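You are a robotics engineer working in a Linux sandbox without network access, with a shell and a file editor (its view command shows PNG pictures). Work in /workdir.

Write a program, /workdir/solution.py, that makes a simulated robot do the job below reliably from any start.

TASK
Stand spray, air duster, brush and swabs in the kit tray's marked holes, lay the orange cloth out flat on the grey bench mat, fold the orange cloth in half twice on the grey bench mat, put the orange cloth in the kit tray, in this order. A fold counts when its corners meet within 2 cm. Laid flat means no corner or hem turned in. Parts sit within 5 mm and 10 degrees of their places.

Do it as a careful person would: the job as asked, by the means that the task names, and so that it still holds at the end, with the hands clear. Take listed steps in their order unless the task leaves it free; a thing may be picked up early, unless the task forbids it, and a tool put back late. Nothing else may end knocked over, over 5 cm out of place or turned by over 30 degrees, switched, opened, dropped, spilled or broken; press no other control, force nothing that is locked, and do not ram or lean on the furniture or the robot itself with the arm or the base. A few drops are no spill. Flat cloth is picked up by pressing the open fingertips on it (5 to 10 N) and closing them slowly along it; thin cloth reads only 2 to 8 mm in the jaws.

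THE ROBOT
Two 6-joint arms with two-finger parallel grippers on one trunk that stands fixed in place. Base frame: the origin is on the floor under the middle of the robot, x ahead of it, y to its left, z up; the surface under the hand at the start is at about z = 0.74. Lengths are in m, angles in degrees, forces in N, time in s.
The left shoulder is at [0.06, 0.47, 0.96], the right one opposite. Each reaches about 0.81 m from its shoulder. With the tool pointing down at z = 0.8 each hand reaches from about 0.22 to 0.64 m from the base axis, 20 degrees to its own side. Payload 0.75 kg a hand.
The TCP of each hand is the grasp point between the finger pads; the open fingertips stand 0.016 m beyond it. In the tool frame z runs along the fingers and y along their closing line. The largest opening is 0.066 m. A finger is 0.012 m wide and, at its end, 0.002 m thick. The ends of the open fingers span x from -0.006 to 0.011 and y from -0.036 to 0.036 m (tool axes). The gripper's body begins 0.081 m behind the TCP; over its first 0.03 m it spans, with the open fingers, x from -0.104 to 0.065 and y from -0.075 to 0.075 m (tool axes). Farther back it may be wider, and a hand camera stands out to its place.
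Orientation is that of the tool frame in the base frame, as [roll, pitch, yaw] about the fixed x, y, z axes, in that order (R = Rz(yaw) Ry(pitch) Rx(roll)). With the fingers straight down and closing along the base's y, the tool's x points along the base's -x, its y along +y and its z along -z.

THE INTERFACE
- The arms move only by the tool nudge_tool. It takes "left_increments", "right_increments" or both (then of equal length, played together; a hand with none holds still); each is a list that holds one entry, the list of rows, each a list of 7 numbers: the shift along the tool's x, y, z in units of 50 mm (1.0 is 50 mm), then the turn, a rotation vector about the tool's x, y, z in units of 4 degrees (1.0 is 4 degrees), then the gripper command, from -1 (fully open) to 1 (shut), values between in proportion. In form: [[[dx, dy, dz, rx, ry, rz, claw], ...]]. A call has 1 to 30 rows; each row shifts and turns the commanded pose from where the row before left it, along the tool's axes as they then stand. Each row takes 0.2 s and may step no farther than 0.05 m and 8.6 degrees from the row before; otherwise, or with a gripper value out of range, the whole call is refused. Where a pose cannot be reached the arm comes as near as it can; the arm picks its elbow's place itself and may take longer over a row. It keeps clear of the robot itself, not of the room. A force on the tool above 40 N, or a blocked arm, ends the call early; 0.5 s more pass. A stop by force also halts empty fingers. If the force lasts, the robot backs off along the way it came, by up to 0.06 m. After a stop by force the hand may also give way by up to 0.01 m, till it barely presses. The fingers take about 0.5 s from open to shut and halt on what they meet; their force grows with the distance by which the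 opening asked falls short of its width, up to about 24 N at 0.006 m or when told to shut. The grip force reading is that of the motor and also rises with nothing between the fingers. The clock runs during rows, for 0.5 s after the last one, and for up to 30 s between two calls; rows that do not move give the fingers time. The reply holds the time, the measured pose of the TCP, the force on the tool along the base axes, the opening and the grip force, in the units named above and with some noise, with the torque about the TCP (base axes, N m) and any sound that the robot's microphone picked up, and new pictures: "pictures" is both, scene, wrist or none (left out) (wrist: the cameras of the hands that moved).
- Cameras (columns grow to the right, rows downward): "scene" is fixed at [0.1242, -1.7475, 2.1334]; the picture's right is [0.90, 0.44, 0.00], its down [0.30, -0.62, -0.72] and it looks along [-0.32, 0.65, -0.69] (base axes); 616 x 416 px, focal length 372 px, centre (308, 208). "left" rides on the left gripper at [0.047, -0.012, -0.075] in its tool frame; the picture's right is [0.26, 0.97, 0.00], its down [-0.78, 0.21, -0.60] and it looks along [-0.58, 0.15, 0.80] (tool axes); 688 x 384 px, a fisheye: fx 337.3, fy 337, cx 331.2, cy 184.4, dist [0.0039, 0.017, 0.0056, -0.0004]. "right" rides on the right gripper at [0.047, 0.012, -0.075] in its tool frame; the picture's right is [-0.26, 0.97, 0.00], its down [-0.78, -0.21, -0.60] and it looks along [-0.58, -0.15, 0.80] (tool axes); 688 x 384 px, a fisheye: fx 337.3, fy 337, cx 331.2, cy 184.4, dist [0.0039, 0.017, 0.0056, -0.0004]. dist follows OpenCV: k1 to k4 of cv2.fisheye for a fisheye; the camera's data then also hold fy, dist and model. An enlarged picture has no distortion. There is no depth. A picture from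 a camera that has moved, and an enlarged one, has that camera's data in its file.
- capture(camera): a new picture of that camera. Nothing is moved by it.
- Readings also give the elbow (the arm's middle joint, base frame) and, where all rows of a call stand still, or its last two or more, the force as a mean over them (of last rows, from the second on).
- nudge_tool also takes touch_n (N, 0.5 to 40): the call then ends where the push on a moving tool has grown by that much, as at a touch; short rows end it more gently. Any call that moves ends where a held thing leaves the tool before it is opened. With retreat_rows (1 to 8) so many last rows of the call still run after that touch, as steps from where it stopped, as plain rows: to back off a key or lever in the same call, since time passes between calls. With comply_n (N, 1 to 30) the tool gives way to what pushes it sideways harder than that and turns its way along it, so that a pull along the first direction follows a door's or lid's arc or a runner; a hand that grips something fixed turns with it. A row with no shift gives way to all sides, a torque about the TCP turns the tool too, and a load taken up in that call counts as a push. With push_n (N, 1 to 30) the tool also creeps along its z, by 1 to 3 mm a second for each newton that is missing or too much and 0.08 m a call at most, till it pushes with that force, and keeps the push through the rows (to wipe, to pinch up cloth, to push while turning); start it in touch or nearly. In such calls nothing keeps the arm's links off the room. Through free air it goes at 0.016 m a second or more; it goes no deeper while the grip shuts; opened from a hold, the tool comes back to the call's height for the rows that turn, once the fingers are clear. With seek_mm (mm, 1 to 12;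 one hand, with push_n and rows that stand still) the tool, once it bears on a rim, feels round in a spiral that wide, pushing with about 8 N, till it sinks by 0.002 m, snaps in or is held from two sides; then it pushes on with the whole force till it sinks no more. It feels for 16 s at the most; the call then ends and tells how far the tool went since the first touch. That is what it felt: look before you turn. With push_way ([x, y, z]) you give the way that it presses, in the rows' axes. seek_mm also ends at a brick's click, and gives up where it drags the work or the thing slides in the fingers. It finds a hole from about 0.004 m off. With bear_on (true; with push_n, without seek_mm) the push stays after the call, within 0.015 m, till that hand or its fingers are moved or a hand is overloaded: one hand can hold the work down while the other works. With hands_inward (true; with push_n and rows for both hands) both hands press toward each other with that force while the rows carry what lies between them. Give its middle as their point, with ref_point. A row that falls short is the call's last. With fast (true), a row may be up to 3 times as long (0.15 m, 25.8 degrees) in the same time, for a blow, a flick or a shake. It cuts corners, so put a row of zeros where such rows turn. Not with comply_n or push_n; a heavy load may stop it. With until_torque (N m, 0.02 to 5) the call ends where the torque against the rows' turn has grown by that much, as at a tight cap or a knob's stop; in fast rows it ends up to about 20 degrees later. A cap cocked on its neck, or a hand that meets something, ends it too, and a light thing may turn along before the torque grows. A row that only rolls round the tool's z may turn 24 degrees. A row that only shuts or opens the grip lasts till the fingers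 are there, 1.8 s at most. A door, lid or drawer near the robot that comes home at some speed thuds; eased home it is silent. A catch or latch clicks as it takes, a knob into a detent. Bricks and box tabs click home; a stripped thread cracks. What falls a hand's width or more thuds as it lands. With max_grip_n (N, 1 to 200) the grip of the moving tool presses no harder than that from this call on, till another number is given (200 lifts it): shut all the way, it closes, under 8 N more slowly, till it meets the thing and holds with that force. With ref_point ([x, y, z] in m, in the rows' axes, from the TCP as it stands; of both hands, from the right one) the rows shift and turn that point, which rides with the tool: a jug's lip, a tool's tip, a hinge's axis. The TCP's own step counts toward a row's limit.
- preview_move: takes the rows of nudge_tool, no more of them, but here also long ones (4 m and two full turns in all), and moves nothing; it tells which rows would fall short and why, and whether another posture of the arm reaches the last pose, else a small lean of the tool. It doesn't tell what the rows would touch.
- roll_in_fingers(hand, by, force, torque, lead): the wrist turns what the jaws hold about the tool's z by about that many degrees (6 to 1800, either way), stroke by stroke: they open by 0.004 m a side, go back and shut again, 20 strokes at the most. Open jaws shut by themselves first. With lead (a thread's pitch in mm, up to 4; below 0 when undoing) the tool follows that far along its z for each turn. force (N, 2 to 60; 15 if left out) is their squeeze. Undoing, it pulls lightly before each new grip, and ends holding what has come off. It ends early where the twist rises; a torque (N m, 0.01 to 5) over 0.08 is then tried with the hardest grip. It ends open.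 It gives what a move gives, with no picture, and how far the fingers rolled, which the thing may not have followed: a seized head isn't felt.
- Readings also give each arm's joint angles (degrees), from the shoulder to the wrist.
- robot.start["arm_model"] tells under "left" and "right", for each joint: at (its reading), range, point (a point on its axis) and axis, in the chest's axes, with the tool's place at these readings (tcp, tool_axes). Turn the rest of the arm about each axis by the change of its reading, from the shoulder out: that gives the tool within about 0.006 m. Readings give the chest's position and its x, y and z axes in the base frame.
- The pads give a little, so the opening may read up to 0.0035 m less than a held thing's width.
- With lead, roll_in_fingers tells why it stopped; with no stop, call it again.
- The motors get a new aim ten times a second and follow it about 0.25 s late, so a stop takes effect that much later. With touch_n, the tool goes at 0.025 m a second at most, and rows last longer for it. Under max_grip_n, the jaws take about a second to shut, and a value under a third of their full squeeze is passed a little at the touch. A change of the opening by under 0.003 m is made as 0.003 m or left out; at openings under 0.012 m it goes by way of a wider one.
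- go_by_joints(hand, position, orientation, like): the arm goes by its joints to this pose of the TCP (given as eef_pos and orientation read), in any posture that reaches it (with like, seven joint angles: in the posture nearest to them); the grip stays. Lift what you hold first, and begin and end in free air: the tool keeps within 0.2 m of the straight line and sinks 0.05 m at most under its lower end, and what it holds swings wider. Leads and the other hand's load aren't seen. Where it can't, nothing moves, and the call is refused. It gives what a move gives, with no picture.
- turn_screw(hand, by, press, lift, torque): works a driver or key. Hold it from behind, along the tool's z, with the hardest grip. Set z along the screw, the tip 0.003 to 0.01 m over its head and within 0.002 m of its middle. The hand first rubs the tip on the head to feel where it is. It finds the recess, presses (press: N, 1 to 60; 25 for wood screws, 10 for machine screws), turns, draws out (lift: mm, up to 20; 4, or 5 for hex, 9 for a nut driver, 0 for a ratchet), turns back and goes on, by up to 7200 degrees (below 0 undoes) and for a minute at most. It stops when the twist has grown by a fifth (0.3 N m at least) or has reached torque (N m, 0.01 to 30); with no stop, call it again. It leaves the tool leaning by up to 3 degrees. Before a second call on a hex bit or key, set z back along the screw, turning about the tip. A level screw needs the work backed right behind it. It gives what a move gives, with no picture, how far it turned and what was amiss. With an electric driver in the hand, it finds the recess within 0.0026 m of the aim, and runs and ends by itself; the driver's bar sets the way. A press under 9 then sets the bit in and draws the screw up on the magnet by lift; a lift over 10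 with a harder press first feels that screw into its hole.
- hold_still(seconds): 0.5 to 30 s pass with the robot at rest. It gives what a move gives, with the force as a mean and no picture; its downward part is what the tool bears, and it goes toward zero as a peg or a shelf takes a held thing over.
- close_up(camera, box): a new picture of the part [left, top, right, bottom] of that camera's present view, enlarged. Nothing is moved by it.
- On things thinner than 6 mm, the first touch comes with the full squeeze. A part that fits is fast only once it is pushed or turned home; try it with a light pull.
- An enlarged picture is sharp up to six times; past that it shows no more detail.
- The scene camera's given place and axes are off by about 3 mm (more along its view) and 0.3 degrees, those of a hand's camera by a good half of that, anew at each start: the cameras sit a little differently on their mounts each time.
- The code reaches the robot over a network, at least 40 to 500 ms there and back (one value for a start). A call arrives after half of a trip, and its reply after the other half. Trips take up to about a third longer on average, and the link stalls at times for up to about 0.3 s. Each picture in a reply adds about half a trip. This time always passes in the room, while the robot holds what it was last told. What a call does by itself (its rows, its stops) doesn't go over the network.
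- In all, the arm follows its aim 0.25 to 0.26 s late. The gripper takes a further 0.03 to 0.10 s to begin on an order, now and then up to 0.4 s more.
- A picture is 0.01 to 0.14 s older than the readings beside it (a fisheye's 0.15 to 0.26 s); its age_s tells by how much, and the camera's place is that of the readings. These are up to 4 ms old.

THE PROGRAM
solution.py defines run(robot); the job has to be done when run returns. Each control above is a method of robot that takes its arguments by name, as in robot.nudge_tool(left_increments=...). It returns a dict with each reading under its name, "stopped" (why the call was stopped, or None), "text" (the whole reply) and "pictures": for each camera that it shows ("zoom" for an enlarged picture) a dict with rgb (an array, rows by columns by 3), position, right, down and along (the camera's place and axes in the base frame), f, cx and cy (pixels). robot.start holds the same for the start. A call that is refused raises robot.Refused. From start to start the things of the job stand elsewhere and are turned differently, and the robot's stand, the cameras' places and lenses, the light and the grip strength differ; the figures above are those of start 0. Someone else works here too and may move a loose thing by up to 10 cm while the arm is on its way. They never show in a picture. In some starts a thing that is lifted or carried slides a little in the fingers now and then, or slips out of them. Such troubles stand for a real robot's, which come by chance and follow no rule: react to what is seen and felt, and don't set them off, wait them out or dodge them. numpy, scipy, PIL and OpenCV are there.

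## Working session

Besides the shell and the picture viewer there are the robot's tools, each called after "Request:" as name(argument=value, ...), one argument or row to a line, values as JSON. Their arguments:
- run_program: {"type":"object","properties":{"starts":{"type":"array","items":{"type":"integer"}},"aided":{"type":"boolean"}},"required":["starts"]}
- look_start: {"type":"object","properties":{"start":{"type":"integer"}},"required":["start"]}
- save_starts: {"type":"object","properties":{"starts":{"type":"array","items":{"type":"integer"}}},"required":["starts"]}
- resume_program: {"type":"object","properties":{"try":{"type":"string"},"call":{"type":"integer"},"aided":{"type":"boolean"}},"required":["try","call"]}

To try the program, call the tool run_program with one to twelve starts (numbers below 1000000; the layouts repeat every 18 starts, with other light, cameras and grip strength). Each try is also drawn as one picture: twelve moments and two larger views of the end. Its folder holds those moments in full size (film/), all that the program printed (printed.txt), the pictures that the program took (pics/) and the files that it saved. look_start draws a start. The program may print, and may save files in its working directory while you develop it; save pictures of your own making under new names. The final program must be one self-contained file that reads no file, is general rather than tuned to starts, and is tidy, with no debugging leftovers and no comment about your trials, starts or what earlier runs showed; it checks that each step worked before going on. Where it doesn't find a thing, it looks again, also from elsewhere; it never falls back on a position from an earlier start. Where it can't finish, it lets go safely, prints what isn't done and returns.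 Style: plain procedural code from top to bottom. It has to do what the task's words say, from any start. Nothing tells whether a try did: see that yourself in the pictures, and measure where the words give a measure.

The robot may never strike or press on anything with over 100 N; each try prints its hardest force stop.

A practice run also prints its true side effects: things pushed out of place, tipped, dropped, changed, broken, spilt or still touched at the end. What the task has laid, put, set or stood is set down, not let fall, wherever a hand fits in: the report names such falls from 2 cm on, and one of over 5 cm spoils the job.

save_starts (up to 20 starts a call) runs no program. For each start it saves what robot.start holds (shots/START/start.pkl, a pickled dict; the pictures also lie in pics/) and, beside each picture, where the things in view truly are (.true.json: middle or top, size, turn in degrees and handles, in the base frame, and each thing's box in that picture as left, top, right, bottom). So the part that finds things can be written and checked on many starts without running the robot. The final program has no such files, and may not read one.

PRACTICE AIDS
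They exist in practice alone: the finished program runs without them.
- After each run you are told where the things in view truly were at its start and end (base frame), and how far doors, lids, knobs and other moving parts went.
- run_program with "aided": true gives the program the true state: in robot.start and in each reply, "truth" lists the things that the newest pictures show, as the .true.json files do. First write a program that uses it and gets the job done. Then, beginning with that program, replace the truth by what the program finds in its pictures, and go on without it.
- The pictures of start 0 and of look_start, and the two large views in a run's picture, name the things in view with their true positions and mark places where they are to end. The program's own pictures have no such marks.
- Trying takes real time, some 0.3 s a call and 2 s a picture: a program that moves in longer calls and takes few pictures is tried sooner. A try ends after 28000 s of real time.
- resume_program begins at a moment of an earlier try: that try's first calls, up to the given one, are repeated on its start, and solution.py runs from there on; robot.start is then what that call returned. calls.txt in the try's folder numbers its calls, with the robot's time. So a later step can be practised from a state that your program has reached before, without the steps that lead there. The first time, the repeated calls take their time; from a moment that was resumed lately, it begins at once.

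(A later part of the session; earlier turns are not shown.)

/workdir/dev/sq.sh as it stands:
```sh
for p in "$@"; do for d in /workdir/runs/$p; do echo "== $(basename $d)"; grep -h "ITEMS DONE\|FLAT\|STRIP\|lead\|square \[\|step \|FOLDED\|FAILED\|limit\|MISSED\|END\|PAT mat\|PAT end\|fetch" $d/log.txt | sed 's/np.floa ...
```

```bash
cd /workdir && sh dev/sq.sh "128_*" "129_*" "130_*" | grep -v "ITEMS DONE\|FLAT\|fetch\|FOLDED1" | cut -c1-125
```

```text
== 128_start1
[293 384] lead 323.4246 [0.4469 -0.0409 0.74]
[293 384] STRIP  right [7 -7 4] left [4 -3 4] 
[305 408] lead 327.1202 [0.4382 -0.0486 0.74]
[305 408] STRIP  right [4 -12 3] left [6 -11 3] 
[343 476] PAT mat K [458 -41 754] x [-4 0 4 1] y [3 -9 0 6] z [3 6 23 26] SPREAD 14 0.27 0.771 
[344 476] square [3.9809 13.2782] -6.1417
[344 476] FOLDED2 True
[344 476] square [3.9809 13.2782] -6.1417
[393 552] PAT end K [381 -374 758] x [-1 -3 3 1] y [5 -12 -1 8] z [7 8 26 29] SPREAD 20 0.25 0.787 
[393 552] END
== 128_start10
[361 453] lead 321.4937 [0.4531 -0.0461 0.74]
[361 453] STRIP  right [7 -5 6] left [3 -2 5] 
[373 479] lead 328.2993 [0.4374 -0.0566 0.74]
[373 479] STRIP  right [-8 -15 4] left [11 -15 3] 
[411 537] PAT mat K [462 -50 752] x [2 -6 5 -1] y [7 -8 -2 4] z [3 4 18 23] SPREAD 16 0.25 0.772 
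[412 537] square [3.7231 17.2156] -4.7725
[412 537] FOLDED2 True
[412 537] square [3.7231 17.2156] -4.7725
[461 607] PAT end K [383 -377 758] x [1 0 2 -3] y [4 -9 -3 7] z [7 10 25 30] SPREAD 16 0.26 0.774 
[461 607] END
== 128_start11
[423 590] lead 319.4785 [0.4507 0.0616 0.74]
[423 590] STRIP  right [4 0 5] left [3 -1 8] 
[435 616] lead 330.4002 [0.429 0.0485 0.74]
[435 616] STRIP  right [-13 -14 4] left [11 -18 8] 
[473 677] PAT mat K [463 64 747] x [-2 -14 8 7] y [-2 -16 9 9] z [3 3 5 17] SPREAD 34 0.27 0.773 
[474 677] square [6.3198 36.5825] -3.9177
[474 677] FOLDED2 False
[474 677] square [6.3198 36.5825] -3.9177
[594 863] lead 320.744 [0.4492 0.0604 0.74]
[594 863] STRIP  right [7 0 7] left [6 1 5] 
[606 889] lead 325.4069 [0.4349 0.0516 0.74]
[606 889] STRIP  right [-2 -7 7] left [12 -10 4] 
[644 945] PAT mat K [455 60 753] x [0 -2 4 -2] y [1 -6 -4 8] z [4 9 15 23] SPREAD 14 0.26 0.774 
[645 945] square [0.6937 9.0778] -5.332
[645 945] FOLDED2 True
[645 945] square [0.6937 9.0778] -5.332
[696 1017] PAT end K [371 -277 756] x [5 -4 -1 -1] y [6 -9 -7 9] z [8 11 17 26] SPREAD 18 0.25 0.783 
[696 1017] END
== 128_start13
[353 462] lead 321.7091 [0.4473 -0.0456 0.74]
[353 462] STRIP  right [1 0 6] left [3 3 5] 
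[365 485] lead 321.6528 [0.4442 -0.0496 0.74]
[365 485] STRIP  right [1 -2 6] left [6 0 5] 
[377 506] lead 325.8675 [0.4373 -0.0574 0.74]
[377 506] STRIP  right [-6 -11 5] left [10 -11 4] 
[415 562] PAT mat K [469 -42 753] x [-6 -12 8 10] y [-7 -18 2 23] z [3 7 18 23] SPREAD 46 0.28 0.77 
[416 562] square [7.4791 31.25] -13.007
[416 562] FOLDED2 False
[416 562] square [7.4791 31.25] -13.007
[573 854] lead 321.4132 [0.4414 -0.0433 0.74]
[573 854] STRIP  right [1 -2 9] left [0 2 6] 
[585 876] lead 322.3378 [0.4405 -0.0454 0.74]
[585 876] STRIP  right [1 -3 10] left [4 0 5] 
[597 897] lead 325.7348 [0.4295 -0.053 0.74]
[597 897] STRIP  right [-8 -12 8] left [10 -11 5] 
[635 959] PAT mat K [458 -44 754] x [0 -8 7 2] y [1 -11 2 8] z [3 10 19 24] SPREAD 22 0.27 0.777 
[636 959] square [8.7205 23.676] -5.3594
[636 959] FOLDED2 False
[636 959] square [8.7205 23.676] -5.3594
[740 1178] lead 321.2292 [0.4462 -0.0433 0.74]
[740 1178] STRIP  right [6 5 1] left [1 4 6] 
[752 1201] lead 323.3617 [0.445 -0.0453 0.74]
[752 1201] STRIP  right [6 6 1] left [1 3 6] 
[764 1222] lead 321.4984 [0.4455 -0.0474 0.74]
[764 1222] STRIP  right [6 6 1] left [3 1 6] 
[814 1300] PAT mat K [464 -45 752] x [-6 0 5 2] y [-8 -3 -1 13] z [3 4 17 23] SPREAD 22 0.26 0.771 
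[815 1300] square [0.0 8.0931] -0.976
[815 1300] FOLDED2 True
[815 1300] square [0.0 8.0931] -0.976
[865 1370] PAT end K [388 -380 763] x [-3 -3 2 3] y [-2 -6 -7 15] z [12 17 26 36] SPREAD 22 0.26 0.779 
[865 1370] END
== 128_start14
[328 521] lead 319.4551 [0.4429 -0.0389 0.74]
[328 521] STRIP  right [0 2 21] left [2 4 5] 
[340 546] lead 324.928 [0.4348 -0.051 0.74]
[340 546] STRIP  right [-3 -6 19] left [10 -11 4] 
[379 614] PAT mat K [456 -46 755] x [-4 -4 8 0] y [0 -7 4 4] z [3 13 20 24] SPREAD 17 0.27 0.773 
[380 614] square [13.2486 17.3104] -0.1458
[380 614] FOLDED2 True
[380 614] square [13.2486 17.3104] -0.1458
[429 697] PAT end K [367 -380 758] x [0 -5 4 1] y [6 -10 -3 8] z [7 17 23 26] SPREAD 18 0.25 0.785 
[429 697] END
== 128_start4
[367 513] lead 321.5486 [0.4486 -0.0451 0.74]
[367 513] STRIP  right [7 0 4] left [10 -2 9] 
[379 536] lead 323.5251 [0.4452 -0.051 0.74]
[379 536] STRIP  right [5 -6 4] left [13 -7 9] 
[391 557] lead 326.5989 [0.4376 -0.0586 0.74]
[391 557] STRIP  right [-2 -14 1] left [18 -17 8] 
[429 619] PAT mat K [456 -50 751] x [5 3 2 -10] y [5 -9 -1 5] z [3 4 14 22] SPREAD 19 0.27 0.771 
[430 619] square [2.2909 1.8097] -7.7786
[430 619] FOLDED2 True
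[430 619] square [2.2909 1.8097] -7.7786
[479 700] PAT end K [384 -380 755] x [5 3 -1 -7] y [6 -8 -5 8] z [7 8 18 27] SPREAD 19 0.27 0.781 
[479 700] END
== 128_start6
[345 447] lead 321.3624 [0.4519 -0.0514 0.74]
[345 447] STRIP  right [-2 -1 22] left [0 -2 6] 
[357 470] lead 323.4973 [0.4504 -0.0538 0.74]
[357 470] STRIP  right [-3 -4 21] left [3 -4 5] 
[369 493] lead 332.205 [0.444 -0.0636 0.74]
[369 493] STRIP  right [-8 -13 20] left [11 -16 3] 
[407 553] PAT mat K [460 -59 756] x [3 0 0 -3] y [9 -6 -2 0] z [3 15 20 24] SPREAD 16 0.27 0.771 
[408 553] square [4.1249 2.16] -0.6589
[408 553] FOLDED2 True
[408 553] square [4.1249 2.16] -0.6589
[457 620] PAT end K [421 -376 762] x [1 3 1 -5] y [14 -6 -5 -2] z [7 22 28 32] SPREAD 20 0.26 0.777 
[457 620] END
== 128_start8
[305 539] lead 321.5197 [0.444 -0.0775 0.74]
[305 539] STRIP  right [0 -3 5] left [3 1 9] 
[317 566] lead 321.5863 [0.4415 -0.0813 0.74]
[317 566] STRIP  right [-2 -8 6] left [7 -5 10] 
[329 592] lead 328.3409 [0.4363 -0.091 0.74]
[329 592] STRIP  right [-5 -15 4] left [12 -16 10] 
[367 669] PAT mat K [455 -86 752] x [6 1 1 -8] y [8 -7 -2 0] z [3 6 13 24] SPREAD 16 0.26 0.768 
[368 669] square [4.1214 0.6826] -1.8267
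[368 669] FOLDED2 True
[368 669] square [4.1214 0.6826] -1.8267
[417 760] PAT end K [388 -424 757] x [-2 -1 5 -1] y [4 -12 1 6] z [7 10 17 35] SPREAD 18 0.25 0.786 
[417 760] END
== 129_start11
[435 624] lead 321.5193 [0.4557 0.0613 0.74]
[435 624] STRIP  right [4 -1 7] left [5 1 7] 
[452 661] lead 321.124 [0.454 0.0566 0.74]
[452 661] STRIP  right [4 -7 7] left [9 -9 6] 
[465 689] lead 323.4618 [0.4497 0.0534 0.74]
[465 689] STRIP  right [-1 -11 5] left [10 -11 6] 
[503 751] PAT mat K [470 59 752] x [-1 -1 -1 3] y [5 -6 -10 12] z [4 9 16 21] SPREAD 22 0.28 0.771 
[504 751] square [1.7943 3.6974] -6.4045
[504 751] FOLDED2 True
[504 751] square [1.7943 3.6974] -6.4045
[554 822] PAT end K [378 -269 756] x [0 -1 0 2] y [6 -7 -10 12] z [8 11 21 25] SPREAD 22 0.26 0.785 
[554 822] END
== 129_start12
[280 404] lead 323.4462 [0.4502 -0.1101 0.74]
[280 404] STRIP  right [1 -2 7] left [3 1 5] 
[288 420] STOP stopped in row 3 (left hand): the force on the tool passed its limit at 45 N (the readings are from after the 
[319 468] PAT mat K [471 -106 752] x [-5 -3 2 5] y [1 -12 -9 21] z [3 5 15 27] SPREAD 33 0.28 0.77 
[320 468] square [2.4344 8.392] -4.5999
[320 468] FOLDED2 True
[320 468] square [2.4344 8.392] -4.5999
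[370 546] PAT end K [440 -466 756] x [-5 -4 3 5] y [0 -15 -10 24] z [7 9 19 30] SPREAD 40 0.26 0.786 
[370 546] END
== 129_start13
[358 462] lead 322.1326 [0.4493 -0.0466 0.74]
[358 462] STRIP  right [3 -2 5] left [4 2 5] 
[372 489] lead 325.156 [0.4449 -0.0545 0.74]
[372 489] STRIP  right [-1 -11 4] left [8 -8 5] 
[409 547] PAT mat K [467 -49 754] x [-2 -3 6 0] y [4 -7 -1 5] z [3 7 18 28] SPREAD 12 0.27 0.772 
[410 547] square [6.2073 11.7533] -0.5386
[410 547] FOLDED2 True
[410 547] square [6.2073 11.7533] -0.5386
[459 616] PAT end K [386 -379 756] x [-2 -3 3 1] y [5 -9 -4 7] z [7 9 18 29] SPREAD 16 0.25 0.78 
[459 616] END
== 129_start15
[380 608] lead 319.5155 [0.4522 0.0679 0.74]
[380 608] STRIP  right [7 0 5] left [4 2 5] 
[397 648] lead 323.1282 [0.4535 0.0619 0.74]
[397 648] STRIP  right [8 -6 5] left [7 -6 2] 
[409 675] lead 323.0359 [0.4514 0.06 0.74]
[409 675] STRIP  right [9 -5 5] left [8 -8 3] 
[424 709] STRIP  right [10 -4 5] left [8 -8 3] 
[628 1138] lead 319.364 [0.4518 0.07 0.74]
[628 1138] STRIP  right [5 -3 7] left [4 2 8] 
[644 1174] lead 323.0282 [0.4515 0.0623 0.74]
[644 1174] STRIP  right [5 -10 8] left [7 -6 8] 
[656 1202] lead 323.4536 [0.4504 0.0618 0.74]
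[656 1202] STRIP  right [6 -9 8] left [7 -6 8] 
[693 1262] PAT mat K [468 68 752] x [-5 1 3 0] y [3 -7 -4 7] z [3 9 14 21] SPREAD 14 0.25 0.772 
[694 1262] square [12.5239 3.2778] -2.6127
[694 1262] FOLDED2 True
[694 1262] square [12.5239 3.2778] -2.6127
[744 1339] PAT end K [432 -262 763] x [-15 0 8 8] y [-3 -6 -4 12] z [11 15 30 36] SPREAD 27 0.25 0.789 
[744 1339] END
== 129_start3
[423 630] lead 325.459 [0.4331 -0.0493 0.74]
[423 630] STRIP  right [-12 -9 7] left [3 -6 4] 
[461 693] PAT mat K [459 -45 751] x [3 -8 3 2] y [5 -4 -5 5] z [3 9 13 19] SPREAD 14 0.27 0.771 
[462 693] square [2.6421 11.144] -4.878
[462 693] FOLDED2 True
[462 693] square [2.6421 11.144] -4.878
[510 771] PAT end K [434 -372 755] x [3 -7 3 2] y [5 -8 -5 8] z [7 13 17 23] SPREAD 18 0.26 0.782 
[510 771] END
== 129_start5
[362 475] lead 321.0849 [0.4487 0.0084 0.74]
[362 475] STRIP  right [4 -1 5] left [3 1 5] 
[378 508] lead 324.995 [0.4482 -0.0033 0.74]
[378 508] STRIP  right [4 -13 1] left [8 -13 3] 
[416 562] PAT mat K [468 5 752] x [-3 0 6 -2] y [3 -11 2 5] z [3 5 19 22] SPREAD 16 0.27 0.77 
[417 562] square [5.9516 1.3789] -3.3775
[417 562] FOLDED2 True
[417 562] square [5.9516 1.3789] -3.3775
[468 630] PAT end K [385 -329 756] x [-4 0 5 0] y [4 -11 1 6] z [7 7 23 26] SPREAD 17 0.25 0.775 
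[468 630] END
== 129_start7
[326 464] lead 319.5388 [0.4446 -0.0465 0.74]
[326 464] STRIP  right [4 0 8] left [4 -2 5] 
[344 501] lead 321.1501 [0.4446 -0.0505 0.74]
[344 501] STRIP  right [3 0 7] left [5 -2 5] 
[358 529] lead 321.8368 [0.4404 -0.0568 0.74]
[358 529] STRIP  right [-2 -8 8] left [10 -10 5] 
[373 559] STRIP  right [-6 -15 6] left [15 -18 5] 
[410 627] PAT mat K [457 -60 753] x [2 -4 4 -1] y [6 -10 -1 5] z [3 6 17 26] SPREAD 17 0.27 0.77 
[411 627] square [11.6425 15.4181] -4.1755
[411 627] FOLDED2 True
[411 627] square [11.6425 15.4181] -4.1755
[460 701] PAT end K [475 -388 756] x [1 -4 5 -1] y [7 -10 -3 6] z [7 9 20 28] SPREAD 18 0.25 0.784 
[460 701] END
== 129_start9
[294 389] lead 321.6839 [0.4484 -0.0413 0.74]
[294 389] STRIP  right [2 -5 5] left [2 1 5] 
[310 420] lead 324.3598 [0.445 -0.0507 0.74]
[310 420] STRIP  right [4 -10 2] left [8 -10 4] 
[347 477] PAT mat K [468 -39 752] x [-7 -3 1 9] y [-1 -12 -5 17] z [3 6 16 25] SPREAD 31 0.27 0.77 
[348 477] square [1.0119 9.8951] -11.3864
[348 477] FOLDED2 False
[348 477] square [1.0119 9.8951] -11.3864
[494 720] lead 323.0273 [0.4502 -0.0406 0.74]
[494 720] STRIP  right [4 -3 5] left [1 -3 14] 
[511 754] lead 326.5283 [0.4475 -0.0497 0.74]
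[511 754] STRIP  right [4 -10 2] left [8 -14 14] 
[548 809] PAT mat K [467 -49 749] x [-4 0 3 0] y [11 -4 -5 -2] z [3 3 8 21] SPREAD 17 0.27 0.773 
[549 809] square [10.2333 6.1149] 3.3367
[549 809] FOLDED2 True
[549 809] square [10.2333 6.1149] 3.3367
[597 878] PAT end K [487 -366 753] x [-6 -2 5 4] y [7 -8 -3 5] z [7 7 13 24] SPREAD 15 0.26 0.785 
[597 878] END
== 130_start0
[332 442] lead 0.0
[332 442] STRIP  right [0 -1 15] left [2 1 6] 
[347 472] lead 7.5
[347 472] STRIP  right [3 -4 15] left [8 -7 4] 
[384 526] PAT mat K [470 -60 752] x [-3 0 1 2] y [11 4 -14 -2] z [3 10 11 22] SPREAD 25 0.28 0.77 
[385 526] square [22.1195 18.8205] 9.5019 step 11.5
[385 526] FOLDED2 False
[385 526] square [22.1195 18.8205] 9.5019 step 11.5
[416 591] MISSED out of reach
[515 786] lead 0.0
[515 786] STRIP  right [2 2 7] left [2 1 7] 
[532 821] lead 0.0
[532 821] STRIP  right [3 -1 6] left [5 -2 7] 
[548 852] lead 12.0
[548 852] STRIP  right [0 -14 4] left [15 -18 6] 
[586 912] PAT mat K [465 -63 753] x [1 0 6 -8] y [9 -5 -1 -2] z [3 6 14 28] SPREAD 14 0.26 0.769 
[587 912] square [9.6781 8.5007] -0.8266 step 4.5
[587 912] FOLDED2 True
[587 912] square [9.6781 8.5007] -0.8266 step 4.5
[636 982] PAT end K [376 -384 756] x [2 1 4 -8] y [13 -6 -6 -2] z [7 8 16 31] SPREAD 19 0.25 0.785 
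[752 1188] lead 0.0
[752 1188] STRIP  right [1 1 14] left [2 0 14] 
[768 1220] lead 0.0
[768 1220] STRIP  right [0 0 14] left [4 -2 13] 
[785 1253] lead 7.075
[785 1253] STRIP  right [-4 -6 13] left [9 -9 13] 
[823 1309] PAT mat K [469 -62 750] x [-2 -1 1 2] y [10 2 -10 -2] z [3 9 6 21] SPREAD 20 0.28 0.772 
[824 1309] square [28.0452 14.9639] 10.7112 step 11.5
[824 1309] FOLDED2 False
[824 1309] square [28.0452 14.9639] 10.7112 step 11.5
[941 1539] lead 4.0
[941 1539] STRIP  right [0 -6 4] left [3 -2 8] 
[955 1566] lead 6.5
[955 1566] STRIP  right [-2 -10 1] left [6 -7 7] 
[993 1622] PAT mat K [466 -49 750] x [1 -1 2 -3] y [8 -3 -8 2] z [3 5 11 22] SPREAD 16 0.28 0.768 
[994 1622] square [5.6727 8.9282] 2.6976 step 15.0
[994 1622] FOLDED2 True
[994 1622] square [5.6727 8.9282] 2.6976 step 15.0
[1043 1691] PAT end K [380 -376 754] x [0 -4 2 1] y [7 -4 -9 5] z [7 9 15 27] SPREAD 16 0.26 0.778 
[1043 1691] tray step 17.0
[1043 1691] END
== 130_start11
[397 572] lead 0.0
[397 572] STRIP  right [2 0 11] left [5 0 5] 
[415 611] lead 4.5
[415 611] STRIP  right [3 -2 11] left [6 -3 3] 
[429 641] lead 9.5
[429 641] STRIP  right [1 -6 11] left [8 -7 -1] 
[466 698] PAT mat K [465 54 754] x [-4 -2 5 0] y [3 -4 -5 6] z [3 11 18 22] SPREAD 12 0.28 0.782 
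[467 698] square [3.9809 8.2549] -3.6982 step 14.5
[467 698] FOLDED2 True
[467 698] square [3.9809 8.2549] -3.6982 step 14.5
[518 770] PAT end K [373 -268 756] x [3 -4 1 1] y [22 -13 -11 3] z [14 9 15 25] SPREAD 35 0.25 0.785 
[518 770] tray step 15.0
[518 770] END
== 130_start12
[304 433] lead 0.0
[304 433] STRIP  right [3 -3 5] left [3 1 6] 
[319 463] lead 8.5
[319 463] STRIP  right [0 -12 2] left [7 -8 5] 
[358 533] PAT mat K [470 -117 752] x [-3 -1 3 0] y [10 -3 -11 3] z [3 5 14 25] SPREAD 21 0.27 0.774 
[359 533] square [10.3188 12.1696] 1.7778 step 15.5
[359 533] FOLDED2 True
[359 533] square [10.3188 12.1696] 1.7778 step 15.5
[409 611] PAT end K [433 -466 756] x [-7 -4 6 4] y [6 -5 -8 7] z [7 10 20 29] SPREAD 19 0.26 0.78 
[409 611] tray step 14.5
[409 611] END
== 130_start16
[362 480] lead 0.0
[362 480] STRIP  right [5 1 4] left [4 3 5] 
[379 515] lead 8.0
[379 515] STRIP  right [4 -7 4] left [7 -8 2] 
[417 581] PAT mat K [466 12 754] x [-5 -1 0 7] y [-1 -8 -10 20] z [3 7 22 24] SPREAD 30 0.27 0.771 
[418 581] square [1.5205 6.1657] -10.84 step 32.075
[418 581] FOLDED2 False
[418 581] square [1.5205 6.1657] -10.84 step 32.075
[489 718] lead 0.0
[489 718] STRIP  right [3 3 5] left [3 2 11] 
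[506 754] lead 5.0
[506 754] STRIP  right [3 0 6] left [5 -5 9] 
[518 776] lead 7.5
[518 776] STRIP  right [-1 -5 6] left [6 -8 9] 
[555 832] PAT mat K [466 11 752] x [-2 -2 3 1] y [-1 -6 -2 10] z [3 9 13 21] SPREAD 16 0.27 0.773 
[556 832] square [1.4694 7.0006] -1.8782 step 18.5
[556 832] FOLDED2 True
[556 832] square [1.4694 7.0006] -1.8782 step 18.5
[606 903] PAT end K [388 -324 755] x [-3 -1 2 2] y [3 -10 -6 12] z [7 12 17 24] SPREAD 22 0.26 0.776 
[606 903] tray step 21.5
[769 1238] lead 0.0
[769 1238] STRIP  right [3 1 8] left [2 1 5] 
[785 1271] lead 0.0
[785 1271] STRIP  right [1 -3 7] left [4 -3 4] 
[801 1304] lead 7.075
[801 1304] STRIP  right [0 -7 7] left [6 -8 3] 
[839 1360] PAT mat K [465 12 755] x [1 1 2 -3] y [0 -6 -1 8] z [3 10 20 26] SPREAD 14 0.26 0.769 
[840 1360] square [2.3905 7.8497] -4.5411 step 16.0
[840 1360] FOLDED2 True
[840 1360] square [2.3905 7.8497] -4.5411 step 16.0
[891 1432] PAT end K [384 -325 759] x [2 0 -1 0] y [6 -9 -7 10] z [7 13 25 30] SPREAD 19 0.25 0.781 
[891 1432] tray step 19.0
[891 1432] END
== 130_start17
[320 443] lead 4.0
[320 443] STRIP  right [1 -6 8] left [2 -4 8] 
[335 472] lead 8.075
[335 472] STRIP  right [-1 -12 9] left [4 -9 8] 
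[373 532] PAT mat K [467 -45 754] x [-1 -2 3 -1] y [8 -4 -5 1] z [3 8 15 29] SPREAD 13 0.27 0.773 
[374 532] square [1.6373 4.8735] 2.6043 step 11.5
[374 532] FOLDED2 True
[374 532] square [1.6373 4.8735] 2.6043 step 11.5
[424 603] PAT end K [392 -373 757] x [-3 -4 4 4] y [7 -4 -8 5] z [7 11 18 32] SPREAD 17 0.25 0.783 
[543 844] lead 3.075
[543 844] STRIP  right [9 -1 6] left [2 -1 6] 
[556 868] lead 6.0
[556 868] STRIP  right [7 -6 5] left [5 -7 6] 
[594 930] PAT mat K [440 -29 752] x [20 27 31 -77] y [-15 -21 -23 58] z [3 8 13 24] SPREAD 134 0.27 0.777 
[595 930] square [0.0 5.2518] -5.2805 step 0.0
[595 930] FOLDED2 True
[595 930] square [0.0 5.2518] -5.2805 step 0.0
[645 1001] PAT end K [368 -353 760] x [19 23 28 -69] y [-17 -25 -24 66] z [7 12 18 41] SPREAD 133 0.25 0.791 
[645 1001] tray step 2.0
[645 1001] END
== 130_start2
[288 383] lead 0.0
[288 383] STRIP  right [3 -3 6] left [2 0 5] 
[304 414] lead 11.0
[304 414] STRIP  right [0 -12 2] left [9 -11 2] 
[342 471] PAT mat K [461 -78 754] x [2 2 -1 -4] y [6 -5 -6 5] z [3 8 23 24] SPREAD 13 0.27 0.768 
[343 471] square [0.0 1.5707] -3.5396 step 15.0
[343 471] FOLDED2 True
[343 471] square [0.0 1.5707] -3.5396 step 15.0
[393 542] PAT end K [384 -428 758] x [-2 0 2 -1] y [3 -9 -5 11] z [7 10 26 27] SPREAD 19 0.26 0.776 
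[517 798] lead 0.0
[517 798] STRIP  right [5 2 11] left [2 2 8] 
[534 831] lead 5.5
[534 831] STRIP  right [5 -2 10] left [7 -5 6] 
[572 889] PAT mat K [454 -79 753] x [-4 2 2 0] y [-3 -6 -2 11] z [3 11 16 23] SPREAD 17 0.26 0.769 
[573 889] square [7.8852 2.4625] -0.8083 step 17.5
[573 889] FOLDED2 True
[573 889] square [7.8852 2.4625] -0.8083 step 17.5
[623 960] PAT end K [382 -429 758] x [-2 0 1 1] y [3 -9 -5 12] z [7 15 20 29] SPREAD 21 0.25 0.777 
[623 960] tray step 20.0
[623 960] END
```

```bash
cd /workdir && ls runs/132_start112/film runs/132_start112/pics | head -30; tail -5 runs/132_start112/calls.txt | cut -c1-300; cat runs/132_start112/printed.txt; diff dev/src_1905/p70_cloth.py dev/src_2020/p70_cloth.py | head -120; diff dev/src_1810/p70_cloth.py dev/src_1905/p70_cloth.py | head -120
```

```text
runs/132_start112/film:
00_0s.png
01_49s.png
02_83s.png
03_138s.png
04_196s.png
05_274s.png
06_389s.png
07_537s.png
08_703s.png
09_867s.png
10_1012s.png
11_1125s.png

runs/132_start112/pics:
000_left.json
000_left.png
000_right.json
000_right.png
000_scene.json
000_scene.png
002_zoom.json
002_zoom.png
003_zoom.json
003_zoom.png
005_zoom.json
005_zoom.png
006_zoom.json
006_zoom.png
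009_zoom.json
667 1118.0 s nudge_tool
668 1119.2 s nudge_tool
669 1122.2 s nudge_tool
670 1122.4 s close_up
671 1124.8 s nudge_tool
Spreading the cloth again, because it does not lie neatly folded in the tray.
35a36,50
> def plan_swing(grips, paths, swing):
>     """The way from over the pinches to the start of the paths, on which the hands turn about their middle; or None."""
>     shares = 0, 0.25, 0.5, 0.75
>     straight = [between(hand, (at_height(grip.point, ABOVE_ALL), grip.axes), paths[hand][0], shares)
>                 for hand, grip in zip(HANDS, grips)]
>     first, last = grips[0].point - grips[1].point, paths["left"][0][0] - paths["right"][0][0]
>     way = {hand: [] for hand in HANDS}
>     for share, left, right in zip(shares, *straight):
>         across = heading(bearing(first) + share * swing) * (norm(first) + share * (norm(last) - norm(first)))
>         for hand, axes in zip(HANDS, (left[1], right[1])):
>             way[hand].append(((left[0] + right[0] + SIDE[hand] * across) / 2, axes))
>     poses = [[leaning(hand, *place) for place in way[hand]] for hand in HANDS]
>     return way if min(map(hands_gap, *poses)) > 0.025 else None
> 
> 
56,57c71,73
<                 if best is None or loss < best.loss:
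<                     best = Bag(grips=dict(zip(HANDS, grips)), paths=paths, loss=loss)
---
>                 way = (best is None or loss < best.loss) and plan_swing(grips, paths, swing)
>                 if way:
>                     best = Bag(grips=dict(zip(HANDS, grips)), swing=way, paths=paths, loss=loss)
65,66c81
<     glide({hand: [(at_height(grip.point, ABOVE_ALL), grip.axes)] for hand, grip in plan.grips.items()}, 0.03)
<     glide({hand: path[:2] for hand, path in plan.paths.items()}, 0.03, rest=2)
---
>     glide({hand: plan.swing[hand] + path[:2] for hand, path in plan.paths.items()}, 0.03, rest=2)
220c235
< LEAD = 0.0055, 0.009, 0.016
---
> LEAD = 0.01, 0.0135, 0.021
224a240,241
> # Under this height the fingertips would drag the square's upper half along.
> CLEAR_OF_SQUARE = TABLE + 0.022
309c326
<         nudge_layer(point, rightward, min(LEAD[1] - lead(strip), 0.007))
---
>         nudge_layer(point, rightward, min(LEAD[1] - lead(strip), 0.01))
317c334
<         return {"left": [(at_height(end - before * rightward, z), facing("left", rightward, lean))
---
>         return {"left": [(at_height(end - (before + world.overshoot) * rightward, z), facing("left", rightward, lean))
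326a344
>     rise_to("left", CLEAR_OF_SQUARE)
328a347
>     rise_to("left", CLEAR_OF_SQUARE)
335c354,356
<     steer({"left": [(at_height(corner - before * rightward, SWEEP), axes) for before in (0.06, 0.0)]}, 0.02)
---
>     for before in (0.06, 0.03, 0.0):
>         rise_to("left", CLEAR_OF_SQUARE + 0.002)
>         steer({"left": [(at_height(corner - before * rightward, SWEEP), axes)]}, 0.02)
338a360,370
> def corners_meet(shape, z, least, most):
>     """Whether the top layer lies smooth and stops short by this much; if by less, the hidden lowest does by more."""
>     log("step", top_step(shape, "right", z) * 1000, smooth_on_top(shape, z))  #DEV
>     return least < top_step(shape, "right", z) < most and smooth_on_top(shape, z)
> 
> 
> def crease_offset(strip, shape):
>     """How far to the right of the strip's middle the second fold has come."""
>     return ((shape.outline - four_corners(strip).corners.mean(0)) @ side_middles(strip)[2]).min()
> 
> 
341,344c373,374
<     before, form = four_corners(strip).corners, four_corners(shape)
<     rightward = side_middles(strip)[2]
<     crease = ((shape.outline - before.mean(0)) @ rightward).min()
<     log("square", norm(form.corners - before)[:2] * 1000, crease * 1000, "step", top_step(shape, "right", TABLE + 0.018) * 1000)  #DEV
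---
>     before, form, crease = four_corners(strip).corners, four_corners(shape), crease_offset(strip, shape)
>     log("square", norm(form.corners - before)[:2] * 1000, crease * 1000)  #DEV
347c377
<             and top_step(shape, "right", TABLE + 0.018) < 0.019 + slack)
---
>             and corners_meet(shape, TABLE + 0.018, 0.003 - slack, 0.019 + slack))
362d391
<     log("tray step", top_step(shape, "right", TABLE + 0.022) * 1000)  #DEV
364c393,394
<             and four_corners(shape).sides.max() < 0.18 and top_step(shape, "right", TABLE + 0.022) < 0.0208 + slack)
---
>             and four_corners(shape).sides.max() < 0.18
>             and corners_meet(shape, TABLE + 0.022, 0.006 - slack, 0.0198 + slack))
86c86,87
<             start = near[np.argmin(norm(near - corner + 0.018 * (way * along + outward)) + (depth_in(shape, near) < 0.015))]
---
>             inset = corner - 0.018 * (way * along + outward)
>             start = near[np.argmin(norm(near - inset) + (depth_in(shape, near) < 0.015))]
90c91,92
<                 if hand not in plan and feasible(hand, [tip_pose(point, axes) for point in np.linspace(start, end, 3)], 0.02):
---
>                 poses = [tip_pose(point, axes) for point in np.linspace(start, end, 3)]
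>                 if hand not in plan and feasible(hand, poses, 0.02):
106c108,109
<             high = TABLE + 0.04 if low and room(np.linspace(grip.point, end, 12) + 0.04 * UP).min() > 0.06 else ABOVE_ALL
---
>             clear = room(np.linspace(grip.point, end, 12) + 0.04 * UP).min() > 0.06
>             high = TABLE + 0.04 if low and clear else ABOVE_ALL
121c124,125
<         if (within_mat(end, 0.03) and room(end + 0.05 * UP) > 0.04 and plan_lift(there, Bag(ends=hem.ends + shift, length=hem.length))
---
>         if (within_mat(end, 0.03) and room(end + 0.05 * UP) > 0.04
>                 and plan_lift(there, Bag(ends=hem.ends + shift, length=hem.length))
128c132
<     """Draws the cloth to the middle of the free mat, and a small bundle open. Returns whether a hand could get at it."""
---
>     """Draws the cloth to the middle of the free mat, and a small bundle open. Returns whether a hand could."""
136,137c140,141
<     return any(draw(shape, point, np.clip(point + shift, (0.3, centre[1] - 0.12, 0), (0.55, centre[1] + 0.22, 1)), not bundle)
<                for point in points)
---
>     bounds = (0.3, centre[1] - 0.12, 0), (0.55, centre[1] + 0.22, 1)
>     return any(draw(shape, point, np.clip(point + shift, *bounds), low=not bundle) for point in points)
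161c165,166
<         hem.score -= (norm(tried[:, :, None] - hem.ends).min(1).max(1) < 0.07).sum() * (0.08 if shape.cover < 0.8 else 0.05)
---
>         times = (norm(tried[:, :, None] - hem.ends).min(1).max(1) < 0.07).sum()
>         hem.score -= times * (0.08 if shape.cover < 0.8 else 0.05)
180,181c185,186
<     except Missed as trouble:
<         log("MISSED", trouble)  #DEV
---
>     except Missed:
>         log("MISSED", sys.exc_info()[1])  #DEV
203,204c208,209
<         except Missed as trouble:
<             log("MISSED", trouble)  #DEV
---
>         except Missed:
>             log("MISSED", sys.exc_info()[1])  #DEV
217c222,223
< OVER = [(0.277, 0.78, 38), (0.24, 0.815, 22), (0.165, 0.835, 15), (0.112, 0.815, 10), (0.063, 0.785, 5), (0.041, 0.765, 0)]
---
> OVER = [(0.277, 0.78, 38), (0.24, 0.815, 22), (0.165, 0.835, 15), (0.112, 0.815, 10), (0.063, 0.785, 5),
>         (0.041, 0.765, 0)]
311c317,318
<         return {"left": [(at_height(end - before * rightward, z), facing("left", rightward, lean)) for before, z, lean in way]}
---
>         return {"left": [(at_height(end - before * rightward, z), facing("left", rightward, lean))
>                          for before, z, lean in way]}
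370,372c377,380
<     path = [(to_base(world.tray, point), tool(yaw + np.degrees(world.tray[2]), 0, CARRY_LEAN)) for point, yaw in INTO_TRAY]
<     path.insert(0, (at_height(tip(hand) + 0.015 * unit(path[0][0] - tip(hand)), tip(hand)[2] + 0.012), facing(hand, -ahead, CARRY_LEAN)))
<     steer({hand: path}, 0.03)
---
>     turned = np.degrees(world.tray[2])
>     path = [(to_base(world.tray, point), tool(turned + yaw, 0, CARRY_LEAN)) for point, yaw in INTO_TRAY]
>     first = at_height(tip(hand) + 0.015 * unit(path[0][0] - tip(hand)), tip(hand)[2] + 0.012)
>     steer({hand: [(first, facing(hand, -ahead, CARRY_LEAN)), *path]}, 0.03)
376c384,385
<     steer({hand: [(to_base(world.tray, point), turn((0, -np.radians(pitch), 0)) @ pose(hand)[1]) for point, pitch in OUT_OF_TRAY]}, 0.02)
---
>     steer({hand: [(to_base(world.tray, point), turn((0, -np.radians(pitch), 0)) @ pose(hand)[1])
>                   for point, pitch in OUT_OF_TRAY]}, 0.02)
```

```bash
cd /workdir && for r in runs/128_* runs/129_* runs/130_*; do echo "== $r"; grep -h "PAT mat\|PAT scooped\|PAT opened\|PAT off\|PAT end" $r/log.txt | sed 's/, / /g; s/tips .*//' | awk '/PAT mat/{buf=$0; on=1; next} on{buf=buf"\n"$0} /PAT end/{print buf; on=0}' | sed 's/^\[[0-9 ]*\] PAT //' | cut -c1-100; done | tail -95; cat dev/r_cloth.py; sed -n 1,118p dev/devtools.py
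```

```text
opened K [438 -462 770] x [-7 -2 4 6] y [-3 -11 -6 21] z [13 36 41 31] SPREAD 32 0.25 0.8 
off K [440 -466 756] x [-5 -4 3 5] y [0 -15 -10 24] z [7 9 19 30] SPREAD 40 0.26 0.786 
end K [440 -466 756] x [-5 -4 3 5] y [0 -15 -10 24] z [7 9 19 30] SPREAD 40 0.26 0.786 
== runs/129_start13
mat K [467 -49 754] x [-2 -3 6 0] y [4 -7 -1 5] z [3 7 18 28] SPREAD 12 0.27 0.772 
scooped K [472 -41 763] x [-3 -5 4 4] y [-2 -11 -3 15] z [3 18 26 44] SPREAD 27 0.25 0.787 
opened K [380 -376 770] x [-11 -3 6 7] y [-1 -10 -2 13] z [7 29 37 49] SPREAD 25 0.24 0.8 
off K [386 -379 756] x [-2 -3 3 1] y [5 -9 -4 7] z [7 9 18 29] SPREAD 16 0.25 0.78 
end K [386 -379 756] x [-2 -3 3 1] y [5 -9 -4 7] z [7 9 18 29] SPREAD 16 0.25 0.78 
== runs/129_start15
mat K [468 68 752] x [-5 1 3 0] y [3 -7 -4 7] z [3 9 14 21] SPREAD 14 0.25 0.772 
scooped K [475 78 762] x [-6 2 2 1] y [0 -7 -5 11] z [8 20 27 34] SPREAD 18 0.24 0.784 
opened K [429 -261 768] x [-13 2 6 6] y [-3 -6 -3 12] z [18 22 34 39] SPREAD 25 0.24 0.802 
off K [432 -262 763] x [-15 0 8 8] y [-3 -6 -4 12] z [11 15 30 36] SPREAD 27 0.25 0.789 
end K [432 -262 763] x [-15 0 8 8] y [-3 -6 -4 12] z [11 15 30 36] SPREAD 27 0.25 0.789 
== runs/129_start3
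mat K [459 -45 751] x [3 -8 3 2] y [5 -4 -5 5] z [3 9 13 19] SPREAD 14 0.27 0.771 
scooped K [458 -37 767] x [0 -5 4 1] y [-2 -3 -4 8] z [8 28 32 41] SPREAD 12 0.25 0.787 
opened K [431 -366 776] x [-5 -4 5 3] y [-3 -3 -3 9] z [12 41 44 45] SPREAD 13 0.24 0.799 
off K [434 -372 755] x [3 -7 3 2] y [5 -8 -5 8] z [7 13 17 23] SPREAD 18 0.26 0.782 
end K [434 -372 755] x [3 -7 3 2] y [5 -8 -5 8] z [7 13 17 23] SPREAD 18 0.26 0.782 
== runs/129_start5
mat K [468 5 752] x [-3 0 6 -2] y [3 -11 2 5] z [3 5 19 22] SPREAD 16 0.27 0.77 
scooped K [468 8 759] x [-6 0 6 0] y [1 -12 3 9] z [5 14 25 32] SPREAD 20 0.25 0.785 
opened K [375 -326 769] x [-10 -5 11 3] y [0 -14 6 9] z [11 23 37 45] SPREAD 25 0.24 0.804 
off K [385 -329 756] x [-4 0 5 0] y [4 -11 1 6] z [7 7 23 26] SPREAD 17 0.25 0.775 
end K [385 -329 756] x [-4 0 5 0] y [4 -11 1 6] z [7 7 23 26] SPREAD 17 0.25 0.775 
== runs/129_start7
mat K [457 -60 753] x [2 -4 4 -1] y [6 -10 -1 5] z [3 6 17 26] SPREAD 17 0.27 0.77 
scooped K [457 -51 768] x [-3 -3 5 2] y [0 -10 -4 14] z [4 28 31 48] SPREAD 25 0.24 0.788 
opened K [474 -378 780] x [-9 1 7 1] y [-2 -7 -1 9] z [12 45 47 58] SPREAD 16 0.24 0.805 
off K [475 -388 756] x [1 -4 5 -1] y [7 -10 -3 6] z [7 9 20 28] SPREAD 18 0.25 0.784 
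end K [475 -388 756] x [1 -4 5 -1] y [7 -10 -3 6] z [7 9 20 28] SPREAD 18 0.25 0.784 
== runs/129_start9
mat K [467 -49 749] x [-4 0 3 0] y [11 -4 -5 -2] z [3 3 8 21] SPREAD 17 0.27 0.773 
scooped K [463 -45 761] x [-5 -2 1 5] y [5 -8 -6 9] z [5 15 22 43] SPREAD 17 0.26 0.787 
opened K [482 -364 767] x [-6 -5 3 7] y [6 -9 -3 7] z [11 24 31 43] SPREAD 20 0.25 0.799 
off K [487 -366 753] x [-6 -2 5 4] y [7 -8 -3 5] z [7 7 13 24] SPREAD 15 0.26 0.785 
end K [487 -366 753] x [-6 -2 5 4] y [7 -8 -3 5] z [7 7 13 24] SPREAD 15 0.26 0.785 
== runs/130_start0
mat K [465 -63 753] x [1 0 6 -8] y [9 -5 -1 -2] z [3 6 14 28] SPREAD 14 0.26 0.769 
scooped K [466 -55 766] x [3 -2 6 -7] y [2 -9 -3 9] z [4 22 28 52] SPREAD 18 0.25 0.792 
opened K [378 -373 779] x [-2 2 5 -5] y [3 -7 -6 11] z [7 37 44 67] SPREAD 19 0.24 0.807 
off K [376 -384 756] x [2 1 4 -8] y [13 -6 -6 -2] z [7 8 16 31] SPREAD 19 0.25 0.785 
end K [376 -384 756] x [2 1 4 -8] y [13 -6 -6 -2] z [7 8 16 31] SPREAD 19 0.25 0.785 
mat K [466 -49 750] x [1 -1 2 -3] y [8 -3 -8 2] z [3 5 11 22] SPREAD 16 0.28 0.768 
scooped K [462 -42 767] x [2 -5 3 0] y [0 -9 -10 19] z [7 14 33 54] SPREAD 28 0.25 0.794 
opened K [374 -374 768] x [-1 -10 6 6] y [4 -7 -7 9] z [8 18 39 46] SPREAD 22 0.25 0.793 
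off K [380 -376 754] x [0 -4 2 1] y [7 -4 -9 5] z [7 9 15 27] SPREAD 16 0.26 0.778 
end K [380 -376 754] x [0 -4 2 1] y [7 -4 -9 5] z [7 9 15 27] SPREAD 16 0.26 0.778 
== runs/130_start11
mat K [465 54 754] x [-4 -2 5 0] y [3 -4 -5 6] z [3 11 18 22] SPREAD 12 0.28 0.782 
scooped K [469 62 766] x [-5 1 5 0] y [-2 -2 -4 8] z [3 28 34 37] SPREAD 13 0.25 0.782 
opened K [375 -255 782] x [2 -5 4 -1] y [22 -12 -10 1] z [24 43 47 52] SPREAD 34 0.24 0.797 
off K [373 -268 756] x [3 -4 1 1] y [22 -13 -11 3] z [14 9 15 25] SPREAD 35 0.25 0.785 
end K [373 -268 756] x [3 -4 1 1] y [22 -13 -11 3] z [14 9 15 25] SPREAD 35 0.25 0.785 
== runs/130_start12
mat K [470 -117 752] x [-3 -1 3 0] y [10 -3 -11 3] z [3 5 14 25] SPREAD 21 0.27 0.774 
scooped K [467 -110 766] x [-4 -2 5 1] y [3 -8 -13 19] z [6 14 29 53] SPREAD 32 0.25 0.793 
opened K [429 -464 770] x [-8 -6 6 8] y [4 -7 -9 12] z [13 24 35 46] SPREAD 24 0.25 0.796 
off K [433 -466 756] x [-7 -4 6 4] y [6 -5 -8 7] z [7 10 20 29] SPREAD 19 0.26 0.78 
end K [433 -466 756] x [-7 -4 6 4] y [6 -5 -8 7] z [7 10 20 29] SPREAD 19 0.26 0.78 
== runs/130_start16
mat K [466 11 752] x [-2 -2 3 1] y [-1 -6 -2 10] z [3 9 13 21] SPREAD 16 0.27 0.773 
scooped K [468 18 766] x [-5 -1 2 4] y [-6 -8 -4 18] z [12 23 27 42] SPREAD 25 0.25 0.785 
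opened K [381 -322 770] x [-9 0 3 6] y [-1 -8 -4 13] z [12 31 37 41] SPREAD 21 0.24 0.798 
off K [388 -324 755] x [-3 -1 2 2] y [3 -10 -6 12] z [7 12 17 24] SPREAD 22 0.26 0.776 
end K [388 -324 755] x [-3 -1 2 2] y [3 -10 -6 12] z [7 12 17 24] SPREAD 22 0.26 0.776 
mat K [465 12 755] x [1 1 2 -3] y [0 -6 -1 8] z [3 10 20 26] SPREAD 14 0.26 0.769 
scooped K [466 20 770] x [-1 0 5 -4] y [-7 -10 0 16] z [7 25 37 51] SPREAD 26 0.24 0.791 
opened K [382 -317 778] x [-4 0 4 1] y [-6 -8 -1 14] z [8 40 50 53] SPREAD 22 0.24 0.801 
off K [384 -325 759] x [2 0 -1 0] y [6 -9 -7 10] z [7 13 25 30] SPREAD 19 0.25 0.781 
end K [384 -325 759] x [2 0 -1 0] y [6 -9 -7 10] z [7 13 25 30] SPREAD 19 0.25 0.781 
== runs/130_start17
mat K [467 -45 754] x [-1 -2 3 -1] y [8 -4 -5 1] z [3 8 15 29] SPREAD 13 0.27 0.773 
scooped K [466 -39 763] x [-3 -5 3 5] y [2 -7 -9 15] z [3 16 24 48] SPREAD 24 0.26 0.788 
opened K [390 -367 774] x [-13 0 5 8] y [1 -1 -7 8] z [12 34 41 49] SPREAD 22 0.24 0.799 
off K [392 -373 757] x [-3 -4 4 4] y [7 -4 -8 5] z [7 11 18 32] SPREAD 17 0.25 0.783 
end K [392 -373 757] x [-3 -4 4 4] y [7 -4 -8 5] z [7 11 18 32] SPREAD 17 0.25 0.783 
mat K [440 -29 752] x [20 27 31 -77] y [-15 -21 -23 58] z [3 8 13 24] SPREAD 134 0.27 0.777 
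scooped K [442 -24 762] x [15 25 28 -69] y [-16 -19 -18 54] z [6 24 33 24] SPREAD 121 0.25 0.785 
opened K [366 -349 770] x [16 24 28 -68] y [-22 -23 -23 68] z [10 32 39 41] SPREAD 132 0.23 0.795 
off K [368 -353 760] x [19 23 28 -69] y [-17 -25 -24 66] z [7 12 18 41] SPREAD 133 0.25 0.791 
end K [368 -353 760] x [19 23 28 -69] y [-17 -25 -24 66] z [7 12 18 41] SPREAD 133 0.25 0.791 
== runs/130_start2
mat K [461 -78 754] x [2 2 -1 -4] y [6 -5 -6 5] z [3 8 23 24] SPREAD 13 0.27 0.768 
scooped K [455 -66 773] x [-1 -1 5 -3] y [-7 -14 0 20] z [4 21 51 57] SPREAD 34 0.25 0.797 
opened K [378 -423 774] x [-9 -1 8 3] y [-4 -10 1 13] z [9 31 50 47] SPREAD 24 0.25 0.799 
off K [384 -428 758] x [-2 0 2 -1] y [3 -9 -5 11] z [7 10 26 27] SPREAD 19 0.26 0.776 
end K [384 -428 758] x [-2 0 2 -1] y [3 -9 -5 11] z [7 10 26 27] SPREAD 19 0.26 0.776 
mat K [454 -79 753] x [-4 2 2 0] y [-3 -6 -2 11] z [3 11 16 23] SPREAD 17 0.26 0.769 
scooped K [454 -67 776] x [-2 1 6 -4] y [-10 -11 1 21] z [16 28 43 57] SPREAD 32 0.25 0.797 
opened K [380 -420 780] x [-3 0 2 0] y [-5 -7 -2 13] z [15 39 51 55] SPREAD 20 0.24 0.802 
off K [382 -429 758] x [-2 0 1 1] y [3 -9 -5 12] z [7 15 20 29] SPREAD 21 0.25 0.777 
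end K [382 -429 758] x [-2 0 1 1] y [3 -9 -5 12] z [7 15 20 29] SPREAD 21 0.25 0.777 
def run(robot):
    resumed(robot)
    stock()
    try:
        put_cloth_away()
    except Failed as e:
        print('FAILED', e); log('FAILED', e)

# ================================================================ DEV TOOLS
import os, pickle, sys, time
np.set_printoptions(suppress=True, linewidth=200, precision=4)
DEV = Bag(cap=14, refuse=(), log=None, truth={}, calls=0, scene=None, looks=[], start=None)


def log(*items):
    if DEV.log is None:
        DEV.log = open('log.txt', 'w')
    now = getattr(world, 'reply', {}).get('time_s', 0)
    print('[%d %.0f]' % (DEV.calls, now), *[np.round(x, 4).tolist() if isinstance(x, np.ndarray) else round(float(x), 4) if isinstance(x, (float, np.floating)) else x for x in items], file=DEV.log, flush=True)


class Spy:
    def __init__(self, robot):
        self.inner, self.start, self.Refused = robot, robot.start, robot.Refused
        self.note(robot.start)
        if 'truth' in robot.start and 'kit tray' not in DEV.truth:
            self.note(robot.capture(camera='scene'))
        DEV.start = int(os.getcwd().rsplit('start', 1)[1].split('_')[0]) if 'start' in os.getcwd() else -1
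        DEV.scene = robot.start.get('pictures', {}).get('scene')
        if DEV.scene is None:
            DEV.scene = robot.capture(camera='scene')['pictures']['scene']

    def note(self, reply):
        for thing in reply.get('truth', []):
            DEV.truth['basin' if thing['name'] == 'kit tray' and 'top' in thing else thing['name']] = thing

    def __getattr__(self, name):
        def call(**kw):
            reply = getattr(self.inner, name)(**kw)
            DEV.calls += 1
            self.note(reply)
            if reply.get('stopped'):
                log('STOP', reply['stopped'])
            if name in ('nudge_tool', 'go_by_joints'):
                extra = [l for l in reply['text'].split('\n') if not l.startswith(('left_', 'right_', 'time_s', 'chest', 'stopped', 'truth', 'stops so far')) and 'joints allow' not in l]
                if extra: log('TEXT', ' | '.join(extra)[:400])
            if name == 'close_up':
                picture = reply['pictures']['zoom']
                state = {k: getattr(world, k, None) for k in ('error', 'mat', 'tray', 'filled', 'cast', 'places', 'held')}
                os.makedirs('looks', exist_ok=True)
                with open('looks/%04d_%s.pkl' % (DEV.calls, kw['camera']), 'wb') as f:
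                    pickle.dump(dict(camera=kw['camera'], picture={k: v for k, v in picture.items() if k != 'rgb'},
                                     png=cv2.imencode('.png', np.asarray(picture['rgb'])[..., ::-1], [cv2.IMWRITE_PNG_COMPRESSION, 1])[1],
                                     reply={k: v for k, v in world.reply.items() if k not in ('pictures', 'text', 'truth')},
                                     state=state, truth=dict(DEV.truth), tag=getattr(DEV, 'tag', '')), f)
            return reply
        return call


def gauge():
    if not hasattr(DEV, 'gauge') or getattr(DEV, 'offline', False):
        if 'kit tray' not in DEV.truth: DEV.truth['kit tray'] = {'centre': np.add(DEV.truth['basin']['top'], (0.04, 0, 0))}
        DEV.gauge = (world.tray[0], world.tray[1], world.mat[2]), at_height(DEV.truth['kit tray']['centre'], 0) - [0, 0.0012, 0]
    return DEV.gauge


def mine(points):
    """True base-frame points in my calibrated frame."""
    return to_base(gauge()[0], np.asarray(points, float) - gauge()[1])


def theirs(points):
    return to_frame(gauge()[0], points) + gauge()[1]


def film(centre=(0.42, 0.0, 0.88), half=0.28, tag=''):
    s = DEV.scene
    d = np.array(centre) - s['position']; z = d @ s['along']
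    u, v = s['cx'] + s['f'] * (d @ s['right']) / z, s['cy'] + s['f'] * (d @ s['down']) / z
    w = s['f'] * half / z
    DEV.tag = tag
    world.robot.close_up(camera='scene', box=[float(max(0, u - w * 1.48)), float(max(0, v - w)), float(min(616, u + w * 1.48)), float(min(416, v + w))])
    DEV.tag = ''
    t = DEV.truth.get('orange cloth')
    if t and world.tray is not None:
        log(tag, 'cloth', np.round(mine(t['own_corners']), 3), t['lies_open'], t['top_z'])


def cached_calibration():
    name = '/workdir/dev/cache/%d.pkl' % DEV.start
    if os.path.exists(name):
        world.error, world.mat, world.tray, world.cast = pickle.load(open(name, 'rb'))
        return None
    views = calibrate()
    log('calibrated', world.debug, world.mat, world.tray)
    pickle.dump((world.error, world.mat, world.tray, world.cast), open('cal.pkl', 'wb'))
    return views


def resumed(robot):
    begin(Spy(robot))
    cached_calibration()
    for hand in HANDS:
        world.jaws[hand] = opening(hand) if opening(hand) > 0.012 else 0.0
        recommand(hand, *reading(hand))


def truth_now():
    t = DEV.truth.get('orange cloth')
    return (np.round(mine(t['own_corners']) * 1000).astype(int).tolist(), t['lies_open'], t['top_z']) if t else None


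def report(shape):
    if shape is None: return log('REPORT none')
    q = four_corners(shape); t = DEV.truth.get('orange cloth'); mm = lambda v: np.round(np.asarray(v) * 1000).astype(int).tolist()
    log('SEEN cover %.2f' % shape.cover, 'mid', mm(shape.middle[:2]), 'sides', mm(q.sides), 'diag', mm(q.diagonals), 'bends', q.bends.round().astype(int), 'dent', mm(q.dent), 'bulge', mm(q.bulge), 'turn %.0f' % q.turned, '' if shape.whole else 'PART')
    if t:
        c = mine(t['own_corners'])
        log('  TRUE', t['lies_open'], 'top', t['top_z'], 'sides', mm(norm((c - np.roll(c, -1, 0))[:, :2])), 'diag', mm(norm((c[:2] - c[2:])[:, :2])), mm(c), 'SPREAD %d' % mm(norm(c[:, None, :2] - c[:, :2]).max()) if t['lies_open'] < 0.36 else '')


def stock():
    world.filled = set(ITEMS)
    world.places = {name: (hole_point(name, TRAY_FLOOR), UP) for name in ITEMS}
```

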